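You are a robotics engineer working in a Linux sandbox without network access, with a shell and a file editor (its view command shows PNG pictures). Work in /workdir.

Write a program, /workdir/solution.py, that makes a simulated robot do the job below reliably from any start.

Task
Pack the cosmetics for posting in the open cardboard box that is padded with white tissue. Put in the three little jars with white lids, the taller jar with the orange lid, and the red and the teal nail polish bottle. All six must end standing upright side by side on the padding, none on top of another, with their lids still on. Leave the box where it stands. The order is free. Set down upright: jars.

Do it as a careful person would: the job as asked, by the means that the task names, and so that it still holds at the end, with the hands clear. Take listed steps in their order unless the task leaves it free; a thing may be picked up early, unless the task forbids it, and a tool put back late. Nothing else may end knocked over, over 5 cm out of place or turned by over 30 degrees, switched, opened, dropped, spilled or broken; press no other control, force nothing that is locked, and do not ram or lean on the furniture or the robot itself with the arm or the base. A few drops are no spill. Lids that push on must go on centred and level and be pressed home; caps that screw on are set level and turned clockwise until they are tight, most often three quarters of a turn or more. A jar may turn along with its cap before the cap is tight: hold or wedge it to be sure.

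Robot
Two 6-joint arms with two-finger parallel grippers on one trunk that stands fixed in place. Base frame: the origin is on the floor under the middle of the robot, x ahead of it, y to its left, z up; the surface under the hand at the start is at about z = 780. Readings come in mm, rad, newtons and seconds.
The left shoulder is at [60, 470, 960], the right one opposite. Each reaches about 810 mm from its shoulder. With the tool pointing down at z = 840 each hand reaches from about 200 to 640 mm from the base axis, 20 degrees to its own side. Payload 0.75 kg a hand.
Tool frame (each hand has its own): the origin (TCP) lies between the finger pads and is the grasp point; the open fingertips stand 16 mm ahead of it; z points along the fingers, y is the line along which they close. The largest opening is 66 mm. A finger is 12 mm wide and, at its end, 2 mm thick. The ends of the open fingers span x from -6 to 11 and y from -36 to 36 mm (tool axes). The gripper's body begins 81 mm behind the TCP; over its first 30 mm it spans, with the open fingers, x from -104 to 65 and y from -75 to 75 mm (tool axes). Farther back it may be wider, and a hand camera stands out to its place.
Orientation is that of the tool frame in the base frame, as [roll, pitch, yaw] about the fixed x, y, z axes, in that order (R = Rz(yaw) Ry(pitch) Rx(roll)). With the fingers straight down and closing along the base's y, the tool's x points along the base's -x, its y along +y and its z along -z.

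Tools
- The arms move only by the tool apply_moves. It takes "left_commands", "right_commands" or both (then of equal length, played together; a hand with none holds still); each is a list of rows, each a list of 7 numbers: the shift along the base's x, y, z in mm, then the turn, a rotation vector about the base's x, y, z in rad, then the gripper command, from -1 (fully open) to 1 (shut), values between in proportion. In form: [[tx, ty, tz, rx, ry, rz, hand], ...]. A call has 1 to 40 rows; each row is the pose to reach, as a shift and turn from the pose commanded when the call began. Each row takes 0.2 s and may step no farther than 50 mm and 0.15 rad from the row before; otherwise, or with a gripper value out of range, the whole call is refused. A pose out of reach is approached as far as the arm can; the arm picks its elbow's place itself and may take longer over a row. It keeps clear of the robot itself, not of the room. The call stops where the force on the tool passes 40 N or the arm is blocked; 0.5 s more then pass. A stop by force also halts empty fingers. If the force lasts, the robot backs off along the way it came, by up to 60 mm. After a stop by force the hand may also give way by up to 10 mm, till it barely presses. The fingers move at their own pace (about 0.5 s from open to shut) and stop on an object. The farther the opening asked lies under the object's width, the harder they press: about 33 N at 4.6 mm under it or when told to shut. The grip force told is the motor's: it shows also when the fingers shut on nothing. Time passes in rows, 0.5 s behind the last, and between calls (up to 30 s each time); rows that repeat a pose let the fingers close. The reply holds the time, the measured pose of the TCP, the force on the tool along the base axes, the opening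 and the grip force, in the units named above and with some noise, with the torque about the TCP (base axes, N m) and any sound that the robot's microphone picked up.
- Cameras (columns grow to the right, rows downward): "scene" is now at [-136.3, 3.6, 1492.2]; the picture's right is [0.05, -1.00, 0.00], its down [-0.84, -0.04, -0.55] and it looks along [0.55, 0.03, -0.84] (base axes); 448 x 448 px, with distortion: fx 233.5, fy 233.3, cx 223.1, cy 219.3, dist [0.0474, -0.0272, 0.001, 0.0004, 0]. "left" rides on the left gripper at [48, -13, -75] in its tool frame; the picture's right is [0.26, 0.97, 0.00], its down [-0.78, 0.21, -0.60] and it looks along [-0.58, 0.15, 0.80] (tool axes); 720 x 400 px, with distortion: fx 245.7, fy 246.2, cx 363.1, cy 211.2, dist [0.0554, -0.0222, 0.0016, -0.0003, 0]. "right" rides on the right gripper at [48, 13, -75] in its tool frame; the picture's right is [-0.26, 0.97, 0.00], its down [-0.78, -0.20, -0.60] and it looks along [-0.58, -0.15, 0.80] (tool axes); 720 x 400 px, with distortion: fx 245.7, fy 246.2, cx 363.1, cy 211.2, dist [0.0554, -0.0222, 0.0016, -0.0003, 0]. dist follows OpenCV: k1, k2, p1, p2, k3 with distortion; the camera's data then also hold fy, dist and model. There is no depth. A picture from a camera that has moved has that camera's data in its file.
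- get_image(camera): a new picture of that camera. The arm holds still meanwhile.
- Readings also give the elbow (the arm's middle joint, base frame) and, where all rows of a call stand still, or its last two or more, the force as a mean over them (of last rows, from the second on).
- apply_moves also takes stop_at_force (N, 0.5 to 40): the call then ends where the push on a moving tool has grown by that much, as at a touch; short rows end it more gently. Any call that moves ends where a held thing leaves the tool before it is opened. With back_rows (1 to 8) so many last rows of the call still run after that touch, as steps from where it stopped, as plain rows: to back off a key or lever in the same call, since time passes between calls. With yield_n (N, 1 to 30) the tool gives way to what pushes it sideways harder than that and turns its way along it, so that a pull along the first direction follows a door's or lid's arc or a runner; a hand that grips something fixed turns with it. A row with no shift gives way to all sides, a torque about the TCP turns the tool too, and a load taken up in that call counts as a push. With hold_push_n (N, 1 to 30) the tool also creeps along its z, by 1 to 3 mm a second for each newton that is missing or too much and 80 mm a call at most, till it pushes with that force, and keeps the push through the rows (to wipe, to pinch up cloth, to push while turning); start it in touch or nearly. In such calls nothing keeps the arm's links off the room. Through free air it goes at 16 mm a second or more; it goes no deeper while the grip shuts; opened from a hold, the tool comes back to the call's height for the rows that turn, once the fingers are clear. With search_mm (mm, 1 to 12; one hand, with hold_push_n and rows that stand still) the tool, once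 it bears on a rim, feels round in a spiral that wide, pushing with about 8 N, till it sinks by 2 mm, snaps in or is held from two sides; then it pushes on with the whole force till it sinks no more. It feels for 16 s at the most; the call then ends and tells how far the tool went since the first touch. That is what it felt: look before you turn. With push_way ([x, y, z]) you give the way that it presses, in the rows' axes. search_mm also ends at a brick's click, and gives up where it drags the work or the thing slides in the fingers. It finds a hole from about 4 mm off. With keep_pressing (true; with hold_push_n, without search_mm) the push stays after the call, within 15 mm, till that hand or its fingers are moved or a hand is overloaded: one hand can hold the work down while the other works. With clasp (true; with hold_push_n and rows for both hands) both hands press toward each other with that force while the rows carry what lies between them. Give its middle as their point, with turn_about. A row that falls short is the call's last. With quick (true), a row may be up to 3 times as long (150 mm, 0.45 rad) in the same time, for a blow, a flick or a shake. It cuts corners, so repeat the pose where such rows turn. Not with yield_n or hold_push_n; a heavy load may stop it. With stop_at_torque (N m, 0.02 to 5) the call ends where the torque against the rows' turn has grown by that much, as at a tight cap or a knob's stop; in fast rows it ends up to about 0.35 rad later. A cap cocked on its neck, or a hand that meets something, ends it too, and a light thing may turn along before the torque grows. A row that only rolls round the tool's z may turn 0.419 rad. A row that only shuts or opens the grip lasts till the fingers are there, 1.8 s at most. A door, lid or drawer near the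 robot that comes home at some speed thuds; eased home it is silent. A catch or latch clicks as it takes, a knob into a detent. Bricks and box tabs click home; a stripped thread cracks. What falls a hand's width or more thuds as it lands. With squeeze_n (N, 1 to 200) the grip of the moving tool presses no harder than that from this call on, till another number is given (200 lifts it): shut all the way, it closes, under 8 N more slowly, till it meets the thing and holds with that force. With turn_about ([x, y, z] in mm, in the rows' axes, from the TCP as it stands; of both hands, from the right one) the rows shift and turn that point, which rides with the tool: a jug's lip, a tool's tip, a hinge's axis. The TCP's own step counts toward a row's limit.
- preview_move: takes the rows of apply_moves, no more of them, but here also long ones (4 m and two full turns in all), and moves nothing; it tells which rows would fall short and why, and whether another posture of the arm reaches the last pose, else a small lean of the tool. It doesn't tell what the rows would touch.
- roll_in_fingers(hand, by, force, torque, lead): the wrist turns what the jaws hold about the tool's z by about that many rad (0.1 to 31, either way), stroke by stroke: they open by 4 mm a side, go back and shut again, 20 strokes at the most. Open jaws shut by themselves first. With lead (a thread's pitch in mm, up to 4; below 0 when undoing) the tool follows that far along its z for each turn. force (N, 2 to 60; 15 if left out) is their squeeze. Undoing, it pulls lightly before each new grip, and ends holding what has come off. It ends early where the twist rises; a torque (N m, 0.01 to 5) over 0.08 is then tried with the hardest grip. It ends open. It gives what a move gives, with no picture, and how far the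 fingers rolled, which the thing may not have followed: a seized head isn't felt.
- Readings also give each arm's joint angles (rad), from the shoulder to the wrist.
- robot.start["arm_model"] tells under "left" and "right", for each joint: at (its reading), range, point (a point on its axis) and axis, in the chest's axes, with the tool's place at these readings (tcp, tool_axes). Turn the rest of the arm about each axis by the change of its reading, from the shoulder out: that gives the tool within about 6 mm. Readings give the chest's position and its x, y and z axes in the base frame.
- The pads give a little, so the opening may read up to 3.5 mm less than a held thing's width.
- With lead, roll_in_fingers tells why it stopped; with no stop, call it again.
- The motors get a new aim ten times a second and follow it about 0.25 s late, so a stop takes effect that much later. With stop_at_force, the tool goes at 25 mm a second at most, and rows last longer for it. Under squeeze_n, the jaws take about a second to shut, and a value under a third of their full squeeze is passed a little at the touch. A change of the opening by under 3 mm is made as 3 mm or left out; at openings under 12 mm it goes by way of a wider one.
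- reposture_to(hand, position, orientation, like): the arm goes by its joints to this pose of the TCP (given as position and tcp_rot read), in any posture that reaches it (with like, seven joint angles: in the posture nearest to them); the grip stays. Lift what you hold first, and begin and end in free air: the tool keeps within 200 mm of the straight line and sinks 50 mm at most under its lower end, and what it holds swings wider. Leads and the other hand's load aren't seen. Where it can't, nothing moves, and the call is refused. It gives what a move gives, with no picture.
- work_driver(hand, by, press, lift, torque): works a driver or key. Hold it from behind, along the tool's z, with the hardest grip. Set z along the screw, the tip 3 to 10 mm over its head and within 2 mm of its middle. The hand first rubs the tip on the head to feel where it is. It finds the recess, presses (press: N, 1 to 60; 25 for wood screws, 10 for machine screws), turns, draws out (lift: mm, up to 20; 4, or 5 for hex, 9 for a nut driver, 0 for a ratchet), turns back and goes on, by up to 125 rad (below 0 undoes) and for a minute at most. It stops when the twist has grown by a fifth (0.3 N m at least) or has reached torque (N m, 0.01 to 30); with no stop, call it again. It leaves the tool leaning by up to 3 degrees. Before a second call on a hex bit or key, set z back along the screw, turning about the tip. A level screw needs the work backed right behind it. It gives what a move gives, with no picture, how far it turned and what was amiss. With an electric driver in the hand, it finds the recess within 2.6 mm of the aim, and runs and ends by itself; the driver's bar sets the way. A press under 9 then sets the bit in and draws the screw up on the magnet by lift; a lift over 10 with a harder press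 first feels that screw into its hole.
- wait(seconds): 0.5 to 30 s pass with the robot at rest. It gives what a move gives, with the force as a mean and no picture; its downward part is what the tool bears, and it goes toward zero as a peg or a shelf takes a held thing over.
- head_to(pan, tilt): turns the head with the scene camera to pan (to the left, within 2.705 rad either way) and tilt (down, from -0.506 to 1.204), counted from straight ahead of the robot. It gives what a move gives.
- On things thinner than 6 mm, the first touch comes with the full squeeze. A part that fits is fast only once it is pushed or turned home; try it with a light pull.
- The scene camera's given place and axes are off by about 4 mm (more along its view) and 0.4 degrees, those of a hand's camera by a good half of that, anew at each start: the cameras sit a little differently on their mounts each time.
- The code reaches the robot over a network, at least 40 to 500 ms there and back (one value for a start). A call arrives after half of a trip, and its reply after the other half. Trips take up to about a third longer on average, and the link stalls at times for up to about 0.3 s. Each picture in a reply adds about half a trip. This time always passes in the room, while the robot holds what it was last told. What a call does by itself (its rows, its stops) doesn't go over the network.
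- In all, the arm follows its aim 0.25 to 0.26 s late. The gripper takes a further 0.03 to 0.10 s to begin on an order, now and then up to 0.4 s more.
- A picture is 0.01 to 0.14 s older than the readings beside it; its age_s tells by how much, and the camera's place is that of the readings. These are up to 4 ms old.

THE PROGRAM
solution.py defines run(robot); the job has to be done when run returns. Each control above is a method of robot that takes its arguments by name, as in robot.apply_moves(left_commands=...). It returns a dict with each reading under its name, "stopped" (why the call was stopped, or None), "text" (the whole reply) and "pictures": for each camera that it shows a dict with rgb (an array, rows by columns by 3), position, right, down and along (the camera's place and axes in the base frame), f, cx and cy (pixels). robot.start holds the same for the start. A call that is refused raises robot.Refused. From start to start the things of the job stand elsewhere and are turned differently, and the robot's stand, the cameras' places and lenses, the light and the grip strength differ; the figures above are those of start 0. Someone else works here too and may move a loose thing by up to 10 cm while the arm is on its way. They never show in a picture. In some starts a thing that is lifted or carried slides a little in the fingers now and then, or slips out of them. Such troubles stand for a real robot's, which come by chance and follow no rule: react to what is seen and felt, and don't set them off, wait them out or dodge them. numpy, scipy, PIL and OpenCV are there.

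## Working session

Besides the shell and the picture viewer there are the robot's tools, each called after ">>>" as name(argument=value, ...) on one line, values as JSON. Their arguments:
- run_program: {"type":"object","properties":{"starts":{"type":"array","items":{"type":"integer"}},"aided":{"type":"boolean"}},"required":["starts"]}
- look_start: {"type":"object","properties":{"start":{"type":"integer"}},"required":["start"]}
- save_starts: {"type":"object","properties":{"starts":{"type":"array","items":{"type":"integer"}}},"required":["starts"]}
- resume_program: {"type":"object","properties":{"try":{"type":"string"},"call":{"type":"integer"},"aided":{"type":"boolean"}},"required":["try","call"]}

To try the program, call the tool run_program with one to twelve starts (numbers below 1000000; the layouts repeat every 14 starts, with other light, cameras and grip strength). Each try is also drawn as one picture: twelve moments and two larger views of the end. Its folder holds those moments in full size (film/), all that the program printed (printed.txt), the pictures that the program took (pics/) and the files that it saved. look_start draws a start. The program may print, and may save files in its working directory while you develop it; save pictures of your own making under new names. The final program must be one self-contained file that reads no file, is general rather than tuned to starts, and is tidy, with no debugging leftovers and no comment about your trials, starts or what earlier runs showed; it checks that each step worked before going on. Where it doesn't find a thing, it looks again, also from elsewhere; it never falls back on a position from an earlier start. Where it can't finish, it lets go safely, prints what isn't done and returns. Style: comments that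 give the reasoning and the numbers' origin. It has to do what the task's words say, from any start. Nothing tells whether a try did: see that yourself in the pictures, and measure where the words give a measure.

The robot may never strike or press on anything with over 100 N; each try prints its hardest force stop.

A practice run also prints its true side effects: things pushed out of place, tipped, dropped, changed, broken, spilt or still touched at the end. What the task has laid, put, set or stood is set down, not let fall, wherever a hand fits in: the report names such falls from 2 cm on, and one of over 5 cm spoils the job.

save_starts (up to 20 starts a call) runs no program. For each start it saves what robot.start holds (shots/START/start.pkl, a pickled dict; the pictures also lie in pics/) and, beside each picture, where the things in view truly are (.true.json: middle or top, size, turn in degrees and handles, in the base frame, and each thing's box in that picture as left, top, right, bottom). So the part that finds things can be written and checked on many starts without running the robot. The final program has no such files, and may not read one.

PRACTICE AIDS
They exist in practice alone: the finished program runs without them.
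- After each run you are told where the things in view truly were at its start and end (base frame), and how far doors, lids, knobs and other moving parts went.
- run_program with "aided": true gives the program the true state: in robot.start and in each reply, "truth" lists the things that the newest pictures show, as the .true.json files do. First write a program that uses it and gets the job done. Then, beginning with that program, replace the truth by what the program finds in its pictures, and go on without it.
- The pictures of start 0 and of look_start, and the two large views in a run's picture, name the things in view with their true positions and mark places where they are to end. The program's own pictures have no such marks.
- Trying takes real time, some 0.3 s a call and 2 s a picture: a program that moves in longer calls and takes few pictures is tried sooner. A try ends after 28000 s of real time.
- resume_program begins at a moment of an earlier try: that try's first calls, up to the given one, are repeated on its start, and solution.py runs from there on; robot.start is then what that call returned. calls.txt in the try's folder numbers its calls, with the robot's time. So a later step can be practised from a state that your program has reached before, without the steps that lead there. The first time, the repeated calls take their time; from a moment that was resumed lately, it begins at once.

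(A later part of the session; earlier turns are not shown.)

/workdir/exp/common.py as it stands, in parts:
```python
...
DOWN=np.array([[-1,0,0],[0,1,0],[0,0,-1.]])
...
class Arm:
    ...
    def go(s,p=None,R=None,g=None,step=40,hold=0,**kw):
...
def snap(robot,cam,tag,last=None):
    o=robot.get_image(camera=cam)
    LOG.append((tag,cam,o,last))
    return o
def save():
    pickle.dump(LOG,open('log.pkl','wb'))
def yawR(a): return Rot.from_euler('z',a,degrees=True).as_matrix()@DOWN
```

View /workdir/pics/m1.png

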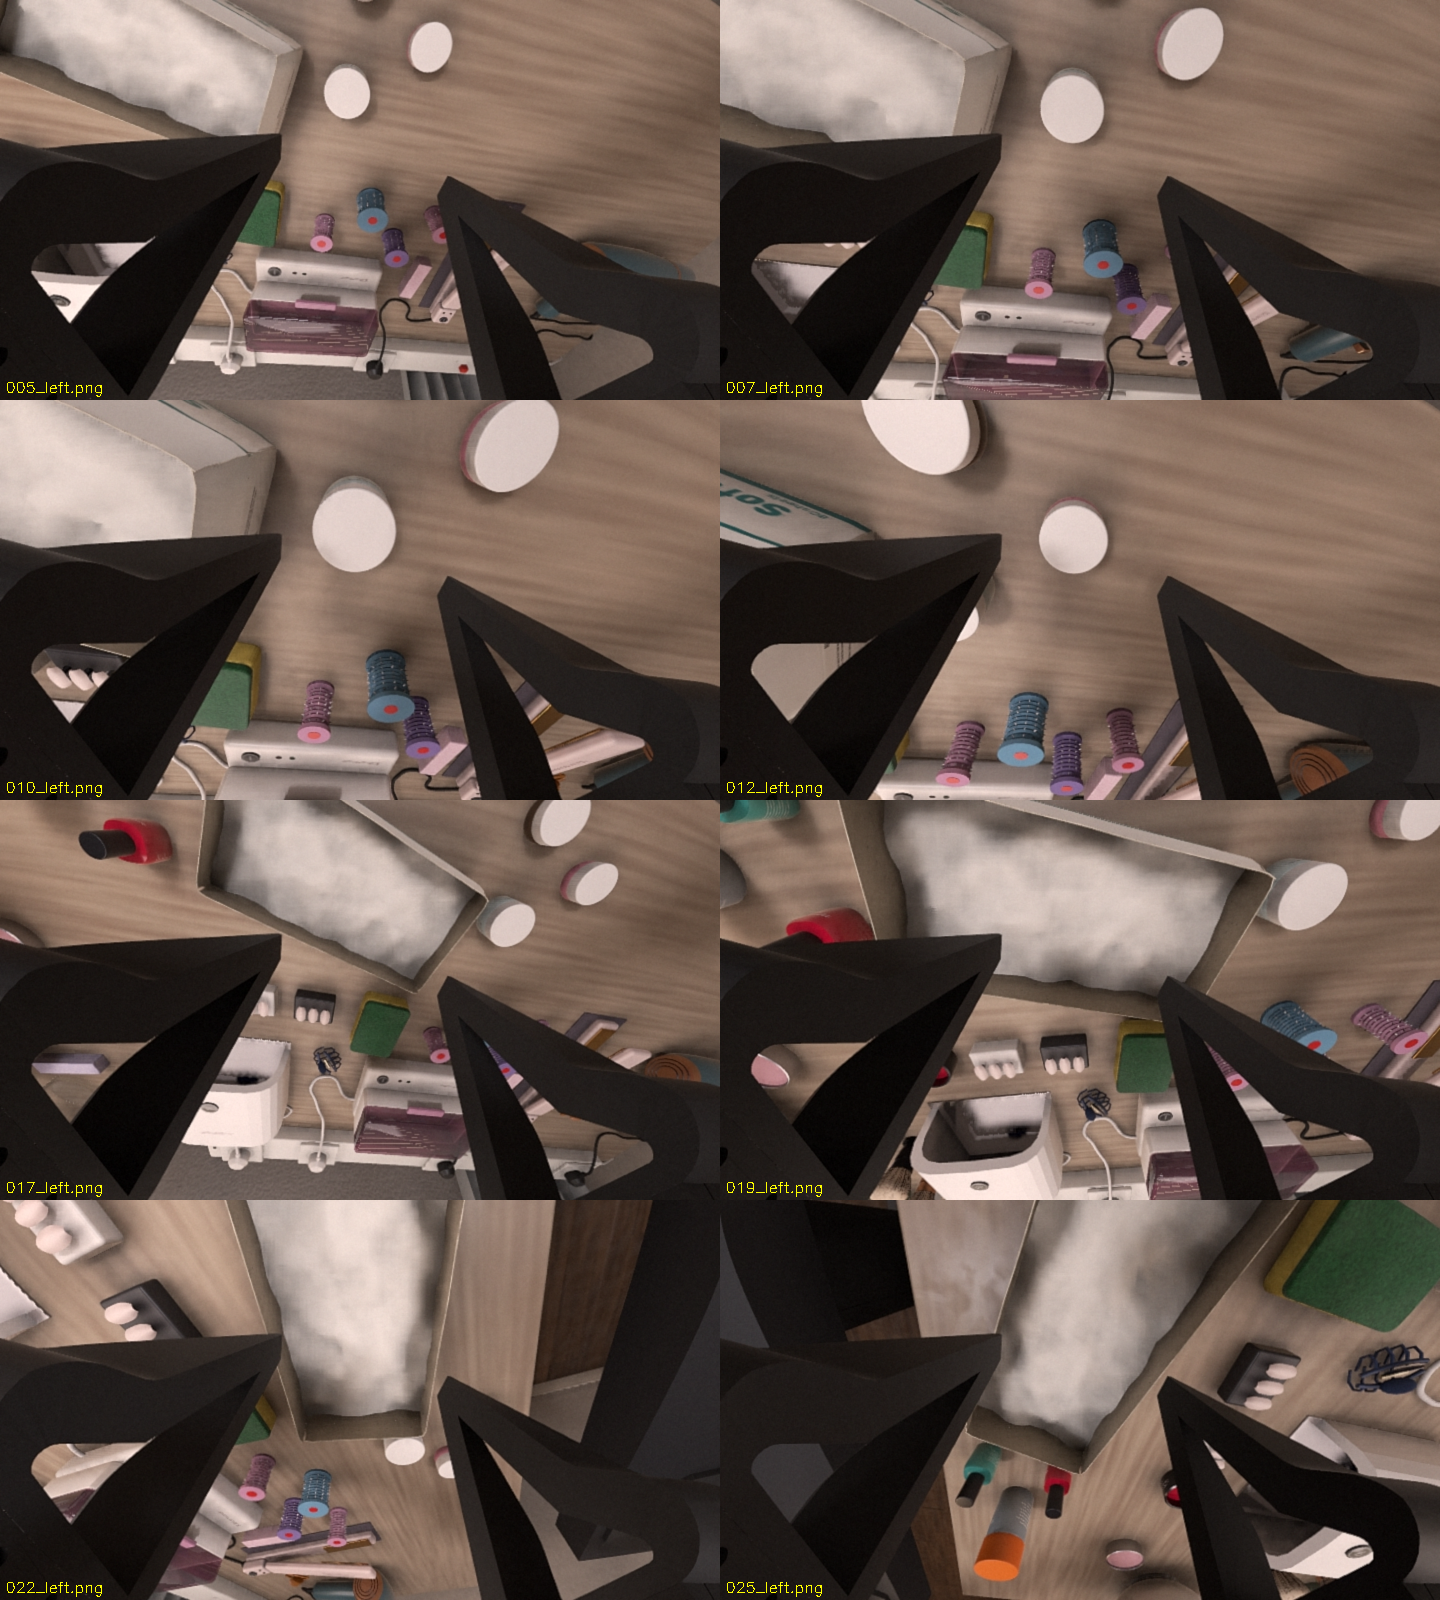

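View /workdir/pics/m.png

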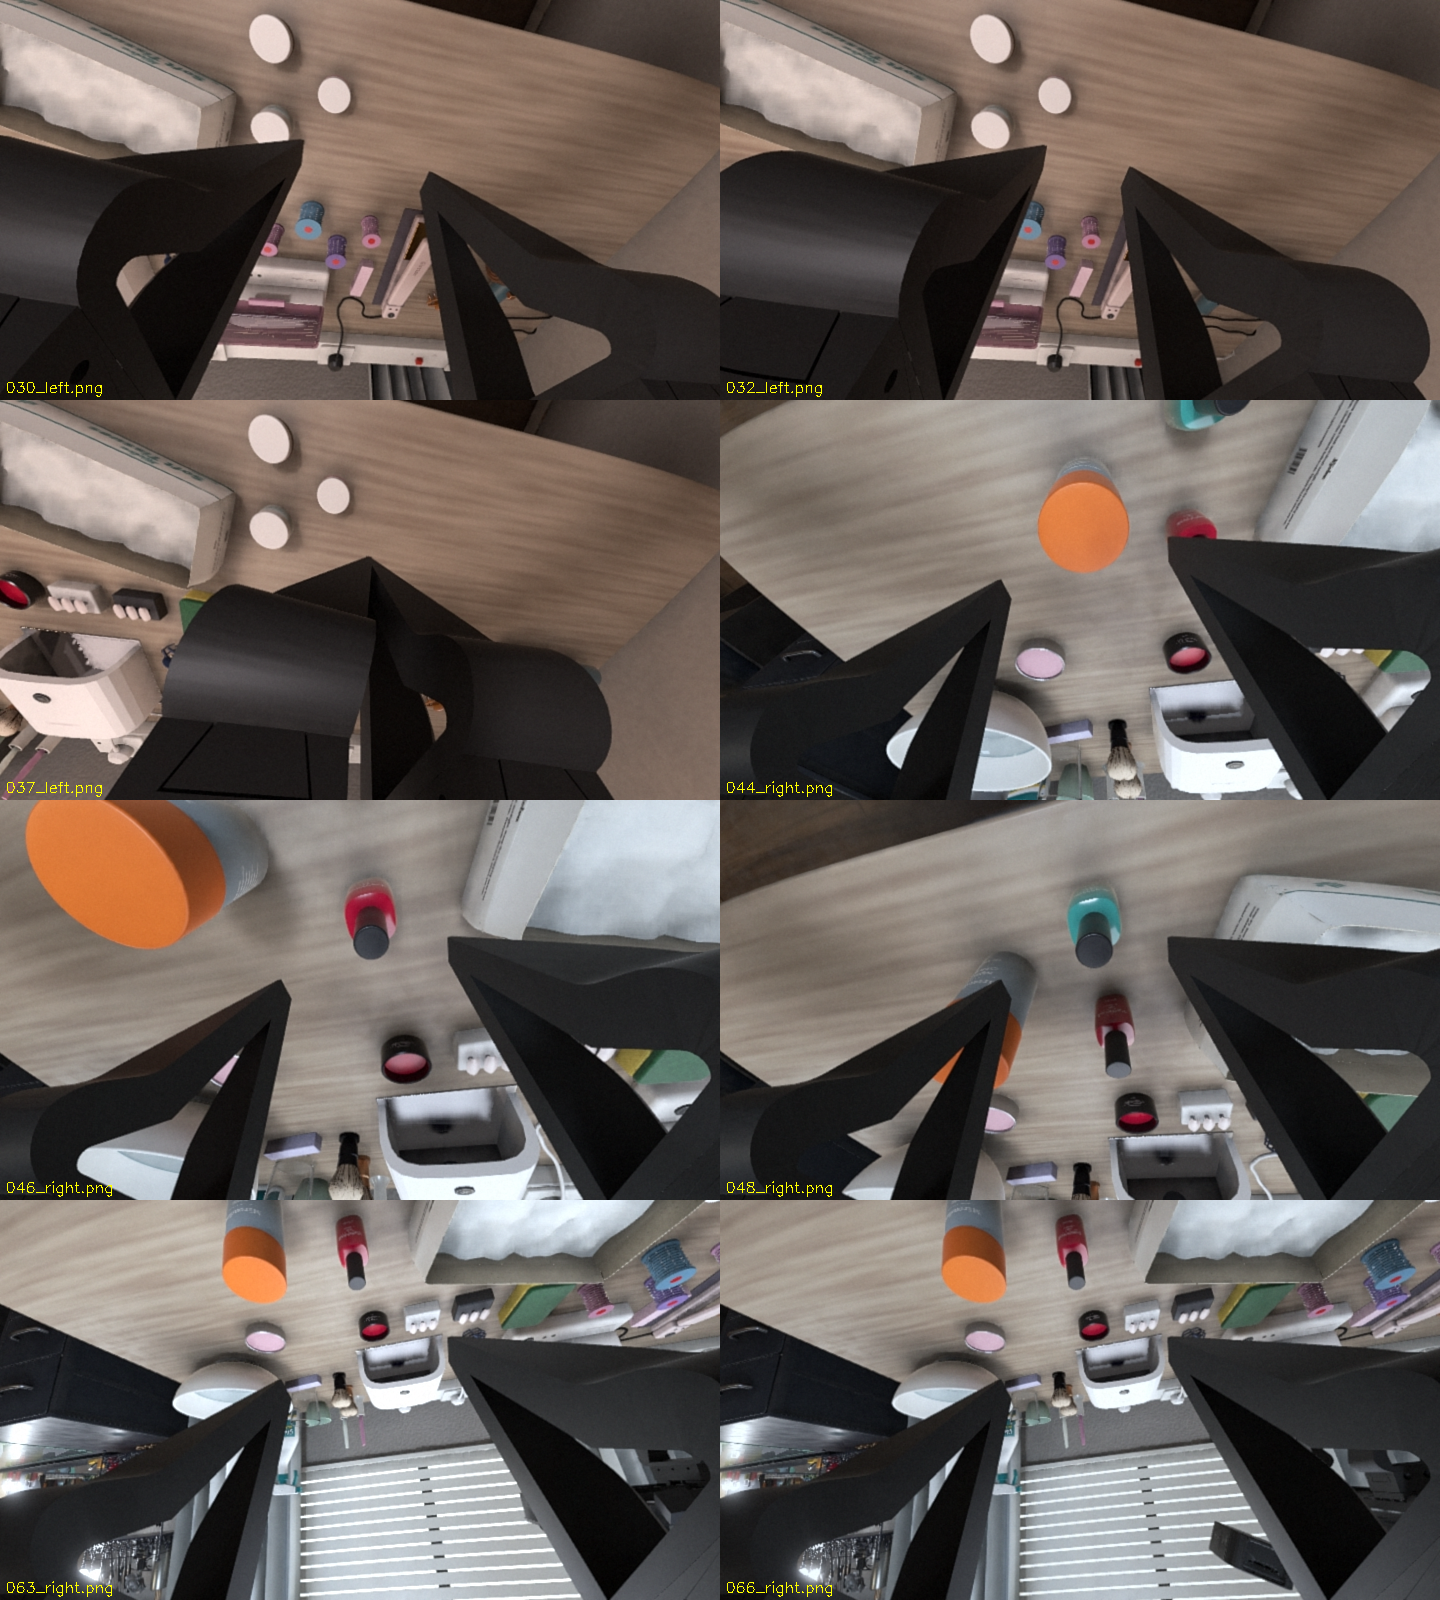

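```bash
cd /workdir; cat > an.py <<'E'
import numpy as np,pickle,cv2
from scipy.spatial.transform import Rotation as Rot
from scipy.optimize import least_squares
def camRT(p): return np.array([p['right'],p['down'],p['along']],float).T, np.array(p['position'],float)
def proj(p,R,t,X):
    Y=(X-t)@R; x=Y[:,0]/Y[:,2];y=Y[:,1]/Y[:,2];r2=x*x+y*y;k1,k2,p1,p2,k3=p['dist']
    s=1+k1*r2+k2*r2*r2
    return np.c_[p['f']*(x*s+2*p1*x*y+p2*(r2+2*x*x))+p['cx'],p['fy']*(y*s+p1*(r2+2*y*y)+2*p2*x*y)+p['cy']]
A=np.linspace(0,2*np.pi,90,endpoint=False)
def cyl(t):
    c=t['centre'];r=t['size'][0]/2
    return np.vstack([np.c_[c[0]+r*np.cos(A),c[1]+r*np.sin(A),np.full(90,z)] for z in t['foot_top_z']])
def truepose(p,truth):
    R0,t0=camRT(p); U,_,V=np.linalg.svd(R0);R0=U@V
    th=[t for t in truth if 'box' in t and 'size' in t and (t['name'].endswith('cap') or t['name'] in('gel pot',)) and t['tilt']==0]
    th=[t for t in th if t['box'][0]>-20 and t['box'][2]<740 and t['box'][1]>-30 and t['box'][3]<430]
    def res(x):
        R=Rot.from_rotvec(x[:3]).as_matrix()@R0;t=t0+x[3:]
        o=[]
        for k in th:
            u=proj(p,R,t,cyl(k)); o+=list(np.r_[u.min(0),u.max(0)]-k['box'])
        return np.r_[o,x[3:]/30,x[:3]/.3]
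    s=least_squares(res,np.zeros(6),x_scale=[.01]*3+[1]*3)
    return Rot.from_rotvec(s.x[:3]).as_matrix()@R0,t0+s.x[3:],s.x,len(th),np.sqrt(np.mean(s.fun[:-6]**2)) if th else 0
if __name__=='__main__':
    import sys
    L=pickle.load(open(sys.argv[1],'rb'))
    print(L[1][2]['truth'])
    for tag,cam,o,last in L:
        p=o['pictures'][cam]; tr=o['truth']
        if isinstance(tr,dict): tr=tr[cam] if cam in tr else tr
        if isinstance(tr,dict): tr=tr['things']
        R,t,x,n,rms=truepose(p,tr)
        s=f'{tag:22s} {cam:5s} n{n} rms {rms:.2f} rot {np.degrees(x[:3]).round(1)} cam {x[3:].round(1)}'
        if cam!='scene':
            tcp=np.array(last[cam+'_position']);R0,t0=camRT(p)
            dR=Rot.from_rotvec(x[:3]).as_matrix()
            Rt=Rot.from_euler('xyz',last[cam+'_tcp_rot']).as_matrix()
            s+=f' tcp {(t+dR@(tcp-t0)-tcp).round(1)} rot in tool {np.degrees(Rt.T@x[:3]).round(1)} q {last[cam+"_joint angles"]}'
        print(s)
E
python3 an.py runs/002_start0/log.pkl | cut -c1-900
```

```text
[{'name': 'eye cream jar', 'centre': [400.0, 240.0, 798.0], 'size': [42.0, 42.0, 36.0], 'yaw': -90.0, 'tilt': 0, 'foot_top_z': [780.0, 816.0]}, {'name': 'tissue box', 'top': [396.0, 67.0, 783.0], 'size': [222.0, 108.0], 'yaw': -106.0}, {'name': 'brow wax jar', 'centre': [310.0, 240.0, 793.0], 'size': [39.0, 39.0, 26.0], 'yaw': -90.0, 'tilt': 0, 'foot_top_z': [780.0, 806.0]}, {'name': 'lip balm jar', 'centre': [350.0, 310.0, 791.0], 'size': [37.0, 37.0, 22.0], 'yaw': -90.0, 'tilt': 0, 'foot_top_z': [780.0, 802.0]}, {'name': 'red nail polish bottle', 'centre': [400.0, -120.0, 809.0], 'size': [31.0, 31.0, 58.0], 'yaw': -90.0, 'tilt': 0, 'foot_top_z': [780.0, 838.0]}, {'name': 'teal nail polish bottle', 'centre': [310.0, -120.0, 809.0], 'size': [31.0, 31.0, 58.0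], 'yaw': -90.0, 'tilt': 0, 'foot_top_z': [780.0, 838.0]}, {'name': 'night cream jar', 'centre': [350.0, -200.0, 822.0], 'size': [45
clear                  scene n0 rms 0.00 rot [0. 0. 0.] cam [0. 0. 0.]
[400, 240, 1000]0      left  n0 rms 0.00 rot [0. 0. 0.] cam [0. 0. 0.] tcp [0. 0. 0.] rot in tool [0. 0. 0.] q [0.59, 0.162, 0.0, 1.553, 0.002, 1.428, 0.59]
[400, 240, 920]0       left  n0 rms 0.00 rot [0. 0. 0.] cam [0. 0. 0.] tcp [0. 0. 0.] rot in tool [0. 0. 0.] q [0.59, 0.236, 0.0, 1.724, 0.002, 1.168, 0.59]
[400, 240, 870]0       left  n0 rms 0.00 rot [0. 0. 0.] cam [0. 0. 0.] tcp [0. 0. 0.] rot in tool [0. 0. 0.] q [0.59, 0.312, 0.0, 1.791, 0.002, 1.021, 0.59]
[350, 310, 870]0       left  n0 rms 0.00 rot [0. 0. 0.] cam [0. 0. 0.] tcp [0. 0. 0.] rot in tool [0. 0. 0.] q [0.506, 0.124, 0.0, 2.117, 0.002, 0.915, 0.504]
[310, 240, 870]0       left  n0 rms 0.00 rot [0. 0. 0.] cam [0. 0. 0.] tcp [0. 0. 0.] rot in tool [0. 0. 0.] q [0.742, 0.126, 0.0, 2.103, 0.0, 0.92, 0.742]
[396, 67, 1000]0       left  n0 rms 0.00 rot [0. 0. 0.] cam [0. 0. 0.] tcp [0. 0. 0.] rot in tool [0. 0. 0.] q [0.876, 0.621, 0.0, 0.838, -0.002, 1.679, 0.874]
[396, 67, 930]-16      left  n0 rms 0.00 rot [0. 0. 0.] cam [0. 0. 0.] tcp [0. 0. 0.] rot in tool [0. 0. 0.] q [0.876, 0.625, 0.0, 1.073, 0.002, 1.449, 0.602]
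[396, 67, 930]60       left  n0 rms 0.00 rot [0. 0. 0.] cam [0. 0. 0.] tcp [0. 0. 0.] rot in tool [0. 0. 0.] q [0.881, 0.637, 0.0, 1.054, -0.014, 1.464, 1.927]
[396, 67, 930]-90      left  n0 rms 0.00 rot [0. 0. 0.] cam [0. 0. 0.] tcp [0. 0. 0.] rot in tool [0. 0. 0.] q [0.871, 0.639, 0.0, 1.054, 0.016, 1.463, -0.702]
[330, 330, 1050]0      left  n0 rms 0.00 rot [0. 0. 0.] cam [0. 0. 0.] tcp [0. 0. 0.] rot in tool [0. 0. 0.] q [0.478, -0.166, 0.0, 1.798, 0.002, 1.515, 0.468]
g-0.5                  left  n0 rms 0.00 rot [0. 0. 0.] cam [0. 0. 0.] tcp [0. 0. 0.] rot in tool [0. 0. 0.] q [0.476, -0.166, 0.0, 1.798, 0.002, 1.518, 0.469]
g0                     left  n0 rms 0.00 rot [0. 0. 0.] cam [0. 0. 0.] tcp [0. 0. 0.] rot in tool [0. 0. 0.] q [0.473, -0.166, 0.0, 1.798, 0.007, 1.518, 0.469]
g0.5                   left  n0 rms 0.00 rot [0. 0. 0.] cam [0. 0. 0.] tcp [0. 0. 0.] rot in tool [0. 0. 0.] q [0.473, -0.166, 0.0, 1.798, 0.003, 1.518, 0.469]
g1                     left  n0 rms 0.00 rot [0. 0. 0.] cam [0. 0. 0.] tcp [0. 0. 0.] rot in tool [0. 0. 0.] q [0.473, -0.169, 0.0, 1.801, 0.003, 1.517, 0.469]
g-1                    left  n0 rms 0.00 rot [0. 0. 0.] cam [0. 0. 0.] tcp [0. 0. 0.] rot in tool [0. 0. 0.] q [0.471, -0.169, 0.0, 1.801, 0.007, 1.517, 0.469]
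[350, -200, 1000]0     right n0 rms 0.00 rot [0. 0. 0.] cam [0. 0. 0.] tcp [0. 0. 0.] rot in tool [0. 0. 0.] q [0.747, 0.127, 0.0, 1.602, 0.007, 1.41, 0.744]
[350, -200, 930]0      right n0 rms 0.00 rot [0. 0. 0.] cam [0. 0. 0.] tcp [0. 0. 0.] rot in tool [0. 0. 0.] q [0.749, 0.183, 0.0, 1.752, 0.007, 1.19, 0.745]
[400, -120, 900]0      right n0 rms 0.00 rot [0. 0. 0.] cam [0. 0. 0.] tcp [0. 0. 0.] rot in tool [0. 0. 0.] q [0.796, 0.508, 0.0, 1.375, 0.005, 1.25, 0.791]
[310, -120, 900]0      right n0 rms 0.00 rot [0. 0. 0.] cam [0. 0. 0.] tcp [0. 0. 0.] rot in tool [0. 0. 0.] q [0.949, 0.349, 0.0, 1.663, 0.002, 1.15, 0.948]
[396, 67, 1000]0       right n0 rms 0.00 rot [0. 0. 0.] cam [0. 0. 0.] tcp [0. 0. 0.] rot in tool [0. 0. 0.] q [1.0, 0.991, 0.0, 0.248, 0.0, 1.895, 0.997]
[396, 67, 930]-16      right n0 rms 0.00 rot [0. 0. 0.] cam [0. 0. 0.] tcp [0. 0. 0.] rot in tool [0. 0. 0.] q [1.002, 0.904, 0.0, 0.721, -0.009, 1.548, 1.274]
[396, 67, 930]74       right n0 rms 0.00 rot [0. 0. 0.] cam [0. 0. 0.] tcp [ 0. -0.  0.] rot in tool [0. 0. 0.] q [0.99, 0.902, 0.0, 0.681, 0.021, 1.581, -0.298]
[330, -330, 1050]0     right n0 rms 0.00 rot [0. 0. 0.] cam [0. 0. 0.] tcp [0. 0. 0.] rot in tool [0. 0. 0.] q [0.323, -0.312, 0.0, 2.004, 0.012, 1.449, 0.314]
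seeleft                right n0 rms 0.00 rot [0. 0. 0.] cam [0. 0. 0.] tcp [0. 0. 0.] rot in tool [0. 0. 0.] q [1.295, 0.065, 0.0, 1.749, -0.62, 1.227, 1.464]
seeleft90              right n0 rms 0.00 rot [0. 0. 0.] cam [0. 0. 0.] tcp [0. 0. 0.] rot in tool [0. 0. 0.] q [1.299, 0.063, 0.0, 1.752, -0.628, 1.225, 1.471]
seeleft90              scene n0 rms 0.00 rot [0. 0. 0.] cam [0. 0. 0.]
```

```bash
cd /workdir; cat > an2.py <<'E'
from an import *
from scipy.ndimage import map_coordinates,gaussian_filter
def rays(p,uv):
    K=np.array([[p['f'],0,p['cx']],[0,p['fy'],p['cy']],[0,0,1]])
    n=cv2.undistortPointsIter(np.asarray(uv,float).reshape(-1,1,2),K,np.asarray(p['dist'],float),None,None,(3,30,1e-9)).reshape(-1,2)
    return np.c_[n,np.ones(len(n))]
def lids(p):
    g=p['rgb'].min(2)
    ms=cv2.MSER_create(delta=6,min_area=60,max_area=30000,max_variation=0.15)
    regs,_=ms.detectRegions(g); out=[]
    gs=gaussian_filter(g.astype(float),0.7)
    for r in regs:
        h=cv2.convexHull(r)
        if len(h)<8: continue
        e=cv2.fitEllipse(h); A=np.pi*(e[1][0]+1)*(e[1][1]+1)/4
        if abs(len(r)/A-1)>0.06 or min(e[1])<0.5*max(e[1]): continue
        if g[r[:,1],r[:,0]].mean()<140: continue
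        if any(np.hypot(e[0][0]-o[0][0],e[0][1]-o[0][1])<min(e[1])/2 for o,_ in out): continue
        for it in range(2):
            a=np.linspace(0,2*np.pi,60,endpoint=False);th=np.radians(e[2]);M=np.array([[np.cos(th),-np.sin(th)],[np.sin(th),np.cos(th)]])
            P=np.c_[np.cos(a)*e[1][0]/2,np.sin(a)*e[1][1]/2]@M.T+e[0];N=np.c_[np.cos(a)/e[1][0],np.sin(a)/e[1][1]]@M.T;N/=np.linalg.norm(N,axis=1)[:,None]
            s=np.arange(-3,3.01,.25);Q=P[:,None]+N[:,None]*s[None,:,None]
            v=map_coordinates(gs,[Q[...,1],Q[...,0]],order=3,mode='nearest');d=-np.gradient(v,axis=1);k=d.argmax(1)
            E=P+N*s[k][:,None]; e=cv2.fitEllipse(E.astype(np.float32))
        if E[:,1].min()<2 or E[:,0].min()<2 or E[:,0].max()>717: continue
        out.append((e,E))
    return out
def pose(p,truth,dbg=False):
    R0,t0=camRT(p); U,_,V=np.linalg.svd(R0);R0=U@V
    caps=[t for t in truth if t['name'] in('eye cream cap','brow wax cap','lip balm cap')]
    ls=lids(p); M=[]
    for c in caps:
        u=proj(p,R0,t0,np.array([[*c['centre'][:2],c['foot_top_z'][1]]]))[0]
        d=[np.hypot(*(np.array(e[0])-u)) for e,_ in ls]
        if d and min(d)<(35 if p['f']>240 else 6): M.append((c,rays(p,ls[int(np.argmin(d))][1])))
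    if not M: return None
    def res(x):
        R=Rot.from_rotvec(x[:3]).as_matrix()@R0;t=t0+x[3:6];o=[]
        for c,r in M:
            d=r@R.T;X=t+d*((c['foot_top_z'][1]-t[2])/d[:,2])[:,None]
            o+=list((np.linalg.norm(X[:,:2]-c['centre'][:2],axis=1)-c['size'][0]/2-x[6])*245/np.linalg.norm(X-t,axis=1))
        return np.r_[o,x[3:6]/30,x[:3]/.3,(x[6]+.3)/.1]
    s=least_squares(res,np.zeros(7),x_scale=[.01]*3+[1]*4,loss='soft_l1',f_scale=.5)
    return Rot.from_rotvec(s.x[:3]).as_matrix()@R0,t0+s.x[3:6],s.x,len(M),np.sqrt(np.mean(s.fun[:-7]**2))
def show(tag,cam,p,tr,last):
        r=pose(p,tr)
        if r is None: return
        R,t,x,n,rms=r
        s=f'{tag:20s} {cam:5s} n{n} rms {rms:.2f} rot {np.degrees(x[:3]).round(1)} cam {x[3:].round(1)}'
        if cam!='scene':
            tcp=np.array(last[cam+'_position']);R0,t0=camRT(p)
            dR=Rot.from_rotvec(x[:3]).as_matrix()
            Rt=Rot.from_euler('xyz',last[cam+'_tcp_rot']).as_matrix()
            s+=f' tcp {(t+dR@(tcp-t0)-tcp).round(1)} rot in tool {np.degrees(Rt.T@x[:3]).round(1)}'
        print(s)
if __name__=='__main__':
    import sys,json
    L=pickle.load(open(sys.argv[1],'rb'))
    tr=L[0][2]['truth']
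    for tag,cam,o,last in L:
        show(tag,cam,o['pictures'][cam],tr,last)
    for s in range(20):
        st=pickle.load(open(f'shots/{s}/start.pkl','rb'))
        tr={t['name']:t for c in ['left','right','scene'] for t in json.load(open(f'shots/{s}/pics/000_{c}.true.json'))['things']}
        show(str(s),'left',st['pictures']['left'],tr.values(),st)
E
python3 an2.py runs/002_start0/log.pkl | cut -c1-900
```

```text
[400, 240, 1000]0    left  n2 rms 0.14 rot [ 2.   1.5 -3.3] cam [ 4.7  2.6  0.  -0.2] tcp [ 3.4  2.5 -0.8] rot in tool [-2.   1.5  3.3]
[400, 240, 920]0     left  n2 rms 0.29 rot [ 1.7  1.2 -3.6] cam [ 3.4  3.6  0.5 -0.1] tcp [ 2.5  2.8 -0.2] rot in tool [-1.7  1.3  3.6]
[400, 240, 870]0     left  n1 rms 0.13 rot [ 1.8  0.9 -0.1] cam [ 3.   0.3 -0.8 -0.3] tcp [ 2.   2.6 -1.1] rot in tool [-1.8  0.8  0.1]
[350, 310, 870]0     left  n1 rms 0.13 rot [ 1.4  0.7 -0. ] cam [ 2.7  0.6 -1.2 -0.3] tcp [ 1.8  2.4 -1.5] rot in tool [-1.4  0.7 -0. ]
[310, 240, 870]0     left  n2 rms 0.46 rot [ 1.3  0.8 -3.8] cam [ 3.5  4.7 -0.8 -0.3] tcp [ 3.3  3.3 -1.2] rot in tool [-1.4  0.8  3.8]
[396, 67, 1000]0     left  n2 rms 0.25 rot [ 2.2  1.1 -2.9] cam [ 6.4  5.4 -2.9 -0.3] tcp [ 5.6  5.8 -3.4] rot in tool [-2.1  1.1  2.9]
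[396, 67, 930]-16    left  n1 rms 0.35 rot [ 1.7  0.5 -3. ] cam [ 5.   6.1 -1.  -0.3] tcp [ 4.3  5.8 -1.4] rot in tool [-1.5  0.9  2.9]
[396, 67, 930]60     left  n1 rms 0.87 rot [-0.   1.5 -3.3] cam [ 3.4 12.8  4.4 -0.3] tcp [ 4.3 11.9  4. ] rot in tool [-1.2  0.8  3.3]
[330, 330, 1050]0    left  n2 rms 0.12 rot [ 2.2  2.4 -3.5] cam [ 9.4  0.8  2.3 -0.2] tcp [6.9 0.8 0.9] rot in tool [-2.2  2.4  3.5]
g-0.5                left  n2 rms 0.11 rot [ 2.2  2.2 -3.4] cam [ 8.1  0.5  2.1 -0.2] tcp [6.  0.7 0.8] rot in tool [-2.2  2.2  3.4]
g0                   left  n3 rms 0.11 rot [ 1.6  1.5 -3.4] cam [ 4.3  4.1  1.5 -0.2] tcp [3.  3.4 0.6] rot in tool [-1.6  1.6  3.4]
g0.5                 left  n3 rms 0.09 rot [ 1.9  1.5 -3.3] cam [ 4.1  2.4  1.7 -0.2] tcp [2.8 2.1 0.9] rot in tool [-1.9  1.5  3.3]
g1                   left  n3 rms 0.10 rot [ 1.6  1.4 -3.3] cam [ 3.5  4.1  1.4 -0.1] tcp [2.3 3.4 0.6] rot in tool [-1.6  1.4  3.3]
g-1                  left  n2 rms 0.10 rot [ 2.4  2.6 -3.5] cam [10.1 -0.3  2.8 -0.2] tcp [7.4 0.1 1.2] rot in tool [-2.4  2.6  3.4]
[396, 67, 1000]0     right n1 rms 0.09 rot [-1.8 -1.7  1. ] cam [  0.6   4.1 -10.9  -0.3] tcp [ 3.1  2.7 -9.1] rot in tool [ 1.8 -1.7 -1.1]
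[396, 67, 930]74     right n1 rms 0.12 rot [-3.1 -1.7  1.4] cam [-0.6 12.3 -3.9 -0.3] tcp [ 0.8  8.8 -5.3] rot in tool [ 2.5  2.5 -1.3]
0                    left  n3 rms 0.10 rot [ 1.8  1.1 -3.3] cam [ 4.2  4.1  0.9 -0. ] tcp [3.4 3.9 0.3] rot in tool [-1.9  1.1  3.3]
1                    left  n3 rms 0.13 rot [ 0.1  2.  -2.7] cam [ 1.   7.3  2.8 -0.1] tcp [-1.1  5.3  1.2] rot in tool [-0.1  2.   2.7]
2                    left  n3 rms 0.12 rot [ 3.8  0.6 -0.2] cam [ 3.7 -3.9  3.4 -0.2] tcp [3.  0.9 4. ] rot in tool [-3.8  0.6  0.2]
3                    left  n1 rms 0.11 rot [ 0.1 -0.2  1.3] cam [-2.8  0.2 -4.6 -0.3] tcp [-2.9  1.4 -4.4] rot in tool [-0.1 -0.1 -1.3]
4                    left  n2 rms 0.11 rot [-2.3 -0.2  1.8] cam [-1.5  5.8  4.5 -0.2] tcp [-1.6  4.2  4.2] rot in tool [ 2.3 -0.2 -1.8]
5                    left  n2 rms 0.14 rot [-1.9 -0.8 -1.4] cam [ 1.4  0.8 -3.7 -0.2] tcp [ 2.8 -2.8 -3.3] rot in tool [ 1.9 -0.9  1.4]
6                    left  n3 rms 0.45 rot [-0.3  2.6 -0.5] cam [-1.2  6.6 10.9  0. ] tcp [-4.5  5.9  8.8] rot in tool [0.3 2.6 0.5]
7                    left  n3 rms 0.23 rot [-1.   1.6  1.3] cam [ 1.7  2.1  1.  -0. ] tcp [-0.6  1.9 -0.5] rot in tool [ 1.   1.6 -1.3]
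8                    left  n3 rms 0.08 rot [0.5 2.8 2.3] cam [ 6.9  2.9  6.1 -0.1] tcp [2.7 5.3 4.1] rot in tool [-0.5  2.8 -2.2]
9                    left  n3 rms 0.28 rot [-0.7 -0.7 -4.4] cam [-3.   3.2  5.6 -0. ] tcp [-1.3 -1.4  6. ] rot in tool [ 0.7 -0.8  4.4]
10                   left  n2 rms 0.37 rot [ 1.3 -3.9 -0.3] cam [-10.   12.7  -2.8  -0.1] tcp [-5.  14.   0.9] rot in tool [-1.3 -3.9  0.3]
11                   left  n3 rms 0.10 rot [ 0.8  1.6 -1.1] cam [ 7.   6.1 -0.2 -0.1] tcp [ 5.2  6.2 -1.2] rot in tool [-0.8  1.5  1.1]
12                   left  n2 rms 0.34 rot [-0.1 -1.4 -0.6] cam [-0.6 -2.7  2.2 -0. ] tcp [ 1.3 -3.3  3.4] rot in tool [ 0.1 -1.4  0.6]
13                   left  n2 rms 0.14 rot [2.2 0.8 1.9] cam [ 7.1 -4.4 -2.1 -0.2] tcp [ 5.6  0.  -2.2] rot in tool [-2.2  0.9 -1.9]
14                   left  n3 rms 0.23 rot [ 1.8  0.8 -3.3] cam [ 6.3  8.6  0.4 -0. ] tcp [5.9 8.2 0.1] rot in tool [-1.8  0.8  3.3]
15                   left  n2 rms 0.22 rot [ 0.4  2.6 -2.4] cam [ 9.   5.6  1.4 -0.2] tcp [ 6.   4.2 -0.6] rot in tool [-0.5  2.6  2.5]
16                   left  n3 rms 0.11 rot [ 3.2  0.6 -0.2] cam [ 0.7 -1.6  5.7  0. ] tcp [-0.1  2.5  6. ] rot in tool [-3.2  0.6  0.2]
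17                   left  n2 rms 0.14 rot [-0.   1.4  1.9] cam [ 8.8  0.8  3.4 -0.3] tcp [6.5 2.3 2.2] rot in tool [ 0.   1.4 -1.9]
18                   left  n2 rms 0.14 rot [-2.6  1.2  1.6] cam [ 6.9  6.3  6.8 -0.1] tcp [4.9 4.2 5.3] rot in tool [ 2.6  1.3 -1.6]
19                   left  n2 rms 0.14 rot [-3.  -3.3 -1.6] cam [-14.3   3.    2.   -0.2] tcp [-9.8 -2.2  4.4] rot in tool [ 3.  -3.4  1.6]
```

```bash
cd /workdir; cat > exp/e2.py <<'E'
def run(robot):
    L=Arm(robot,'left');R=Arm(robot,'right')
    R.go([300,-200,1036],DOWN)
    L.go([330,100,1000],DOWN,g=-0.3)
    # right tool along +y, camera below
    Rr=np.array([[0,0,-1],[-1,0,0],[0,1,0.]]).T
    R.go([300,-200,1036],yawR(70))
    R.go([330,-100,1036],Rr)
    o=R.go([330,-50,1046],Rr,hold=2)
    for a in [0,-45,-90,-135,45,90]:
        l=L.go(R=yawR(a),hold=2); snap(robot,'right','fing%d'%a,l)
    R.go([300,-250,1036],yawR(70)); R.go([330,-330,1050],DOWN)
    # friction probe
    L.go([400,240,930],DOWN,g=-1,hold=2)
    for d in [(0,0,-2),(0,0,-2),(0,0,-2),(0,0,2),(0,0,2),(0,0,2),(0,0,2),(0,0,2),(0,0,2),(0,0,2),(0,0,-20),(2,0,0),(2,0,0),(2,0,0),(2,0,0),(2,0,0),(-2,0,0),(-2,0,0),(-2,0,0),(-2,0,0),(-2,0,0),(0,3,0),(0,3,0),(0,3,0),(0,-3,0),(0,-3,0),(0,-3,0),(0,-3,0)]:
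        o=L.go(L.p+d); print('    q',o['left_joint angles'])
    print(robot.wait(seconds=3)['text'])
    o=L.go([397,237,880],DOWN,hold=1); snap(robot,'left','pre',o)
    o=L.go([397,237,810],DOWN,hold=1,step=20); snap(robot,'left','low',o)
    o=L.go(g=1,hold=3); snap(robot,'left','shut',o)
    o=L.go([397,237,930],hold=1,step=25); snap(robot,'left','lift',o)
    o=L.go([396,90,930],yawR(-16),hold=1,step=25); snap(robot,'left','over',o)
    o=L.go([396,90,850],hold=1,step=25); snap(robot,'left','in',o)
    for i in range(14):
        o=L.go(L.p+(0,0,-4))
        print(o['left_position'],[t for t in o['truth'] if 'eye cream jar' in t['name']])
    snap(robot,'left','down',o)
    o=L.go(g=-0.65,hold=3); s=snap(robot,'left','open',o); print([t for t in s['truth'] if 'eye' in t['name']])
    o=L.go([396,90,930],hold=1,step=25); s=snap(robot,'left','up',o); print([t for t in s['truth'] if 'eye' in t['name']])
    save()
E
cat exp/common.py exp/e2.py > solution.py
```

```text
(no output)
```

>>> run_program(starts=[0], aided=true)

```text
start 0: the program ran to its end; ended at 94 s after 80 calls; force stops 0; side effects: none; picture: runs/003_start0/film.png
truly, at the start (base frame, mm): eye cream jar middle [400.0, 240.0, 798.0], turned -90.0 degrees; tissue box top [396.0, 67.0, 783.0], turned -106.0 degrees; brow wax jar middle [310.0, 240.0, 793.0], turned -90.0 degrees; lip balm jar middle [350.0, 310.0, 791.0], turned -90.0 degrees; red nail polish bottle middle [400.0, -120.0, 809.0], turned -90.0 degrees; teal nail polish bottle middle [310.0, -120.0, 809.0], turned -90.0 degrees; night cream jar middle [350.0, -200.0, 822.0], turned -90.0 degrees; teal nail polish cap middle [310.0, -120.0, 836.0], turned -90.0 degrees; red nail polish cap middle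 [400.0, -120.0, 836.0], turned -90.0 degrees; night cream cap middle [350.0, -200.0, 862.0], turned -90.0 degrees; eye cream cap middle [400.0, 240.0, 813.0], turned -90.0 degrees; brow wax cap middle [310.0, 240.0, 803.0], turned -90.0 degrees; lip balm cap middle [350.0, 310.0, 799.0], turned -90.0 degrees; tissue box middle [396.0, 67.0, 816.0], turned -106.0 degrees; hair roller middle [537.0, 295.0, 805.0], turned -90.0 degrees; gel pot middle [560.0, -115.0, 793.0], turned -90.0 degrees
truly, at the end (base frame, mm): tissue box top [395.0, 68.0, 783.0], turned -106.0 degrees; brow wax jar middle [310.0, 240.0, 793.0], turned -90.0 degrees; lip balm jar middle [350.0, 310.0, 791.0], turned -90.0 degrees; red nail polish bottle middle [400.0, -120.0, 809.0], turned -90.0 degrees; teal nail polish bottle middle [310.0, -120.0, 809.0], turned -90.0 degrees; night cream jar middle [350.0, -200.0, 822.0], turned -90.0 degrees; eye cream cap middle [402.0, 91.0, 816.0], turned -106.0 degrees; tissue box middle [395.0, 68.0, 816.0], turned -106.0 degrees; brow wax cap middle [310.0, 240.0, 803.0], turned -90.0 degrees; nail tip stand middle [560.0, 45.0, 797.0], turned -90.0 degrees; sponge middle [575.0, 140.0, 796.0]; night cream cap middle [350.0, -200.0, 862.0], turned -90.0 degrees; red nail polish cap middle [400.0, -120.0, 836.0], turned -90.0 degrees; lip balm cap middle [350.0, 310.0, 799.0], turned -90.0 degrees; nail tip stand middle [560.0, -35.0, 797.0], turned -90.0 degrees; teal nail polish cap middle [310.0, -120.0, 836.0], turned -90.0 degrees
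788.0, 824.0]}]
left t 85.8 cmd [396.  90. 814.] read-cmd [-0.2  1.5  4.4] [-0.4 -0.1  0.2] F [4.0, -4.0, 5.2] w 42.3 33.0 None []
[395.8, 91.5, 818.4] [{'name': 'eye cream jar', 'centre': [400.0, 94.0, 802.0], 'size': [42.0, 42.0, 36.0], 'yaw': -106.0, 'tilt': 0, 'foot_top_z': [784.0, 820.0]}]
left t 86.6 cmd [396.  90. 810.] read-cmd [0.2 1.1 7.2] [-0.6 -0.3  0.2] F [5.0, -5.1, 9.3] w 42.3 32.7 None []
[396.2, 91.1, 817.2] [{'name': 'eye cream jar', 'centre': [400.0, 94.0, 801.0], 'size': [42.0, 42.0, 36.0], 'yaw': -106.0, 'tilt': 0, 'foot_top_z': [783.0, 819.0]}]
left t 87.5 cmd [396.  90. 806.] read-cmd [ 0.7  0.7 11. ] [-0.8 -0.4  0.2] F [7.4, -8.8, 16.0] w 42.3 33.3 None []
[396.7, 90.7, 817.0] [{'name': 'eye cream jar', 'centre': [400.0, 93.0, 801.0], 'size': [42.0, 42.0, 36.0], 'yaw': -106.0, 'tilt': 0, 'foot_top_z': [783.0, 819.0]}]
left t 88.4 cmd [396.  90. 802.] read-cmd [ 1.5  0.4 15. ] [-1.  -0.8  0.2] F [5.6, -7.0, 20.9] w 42.3 32.3 None []
[397.5, 90.4, 817.0] [{'name': 'eye cream jar', 'centre': [401.0, 93.0, 801.0], 'size': [42.0, 42.0, 36.0], 'yaw': -106.0, 'tilt': 0, 'foot_top_z': [783.0, 819.0]}]
left t 89.2 cmd [396.  90. 798.] read-cmd [ 2.  -0.7 18.8] [-1.3 -1.   0.3] F [3.6, -4.4, 23.0] w 42.3 32.8 None []
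[398.0, 89.3, 816.8] [{'name': 'eye cream jar', 'centre': [402.0, 92.0, 801.0], 'size': [42.0, 42.0, 36.0], 'yaw': -106.0, 'tilt': 0, 'foot_top_z': [783.0, 819.0]}]
left t 90.1 cmd [396.  90. 794.] read-cmd [ 3.  -1.6 23. ] [-1.6 -1.3  0.3] F [2.5, -2.4, 25.4] w 42.3 32.6 None []
[399.0, 88.4, 817.0] [{'name': 'eye cream jar', 'centre': [403.0, 91.0, 801.0], 'size': [42.0, 42.0, 36.0], 'yaw': -106.0, 'tilt': 0, 'foot_top_z': [783.0, 819.0]}]
left t 91.8 cmd [396.  90. 794.] read-cmd [-0.3  2.4  5.2] [-0.6 -0.4  0.2] F [-0.4, 1.2, 7.2] w 54.3 0.1 None []
[{'name': 'eye cream jar', 'centre': [403.0, 91.0, 801.0], 'size': [42.0, 42.0, 36.0], 'yaw': -106.0, 'tilt': 0, 'foot_top_z': [783.0, 819.0]}, {'name': 'eye cream cap', 'centre': [403.0, 91.0, 816.0], 'size': [44.0, 44.0, 14.0], 'yaw': -106.0, 'tilt': 0, 'foot_top_z': [809.0, 823.0]}]
left t 94.1 cmd [396.  90. 930.] read-cmd [ -2.8   4.5 -18.5] [1.6 1.5 0.2] F [-1.8, 2.8, -9.2] w 54.5 0.0 None []
[{'name': 'eye cream jar', 'centre': [402.0, 91.0, 801.0], 'size': [42.0, 42.0, 36.0], 'yaw': -106.0, 'tilt': 0, 'foot_top_z': [783.0, 819.0]}, {'name': 'eye cream cap', 'centre': [402.0, 91.0, 816.0], 'size': [44.0, 44.0, 14.0], 'yaw': -106.0, 'tilt': 0, 'foot_top_z': [809.0, 823.0]}]
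```

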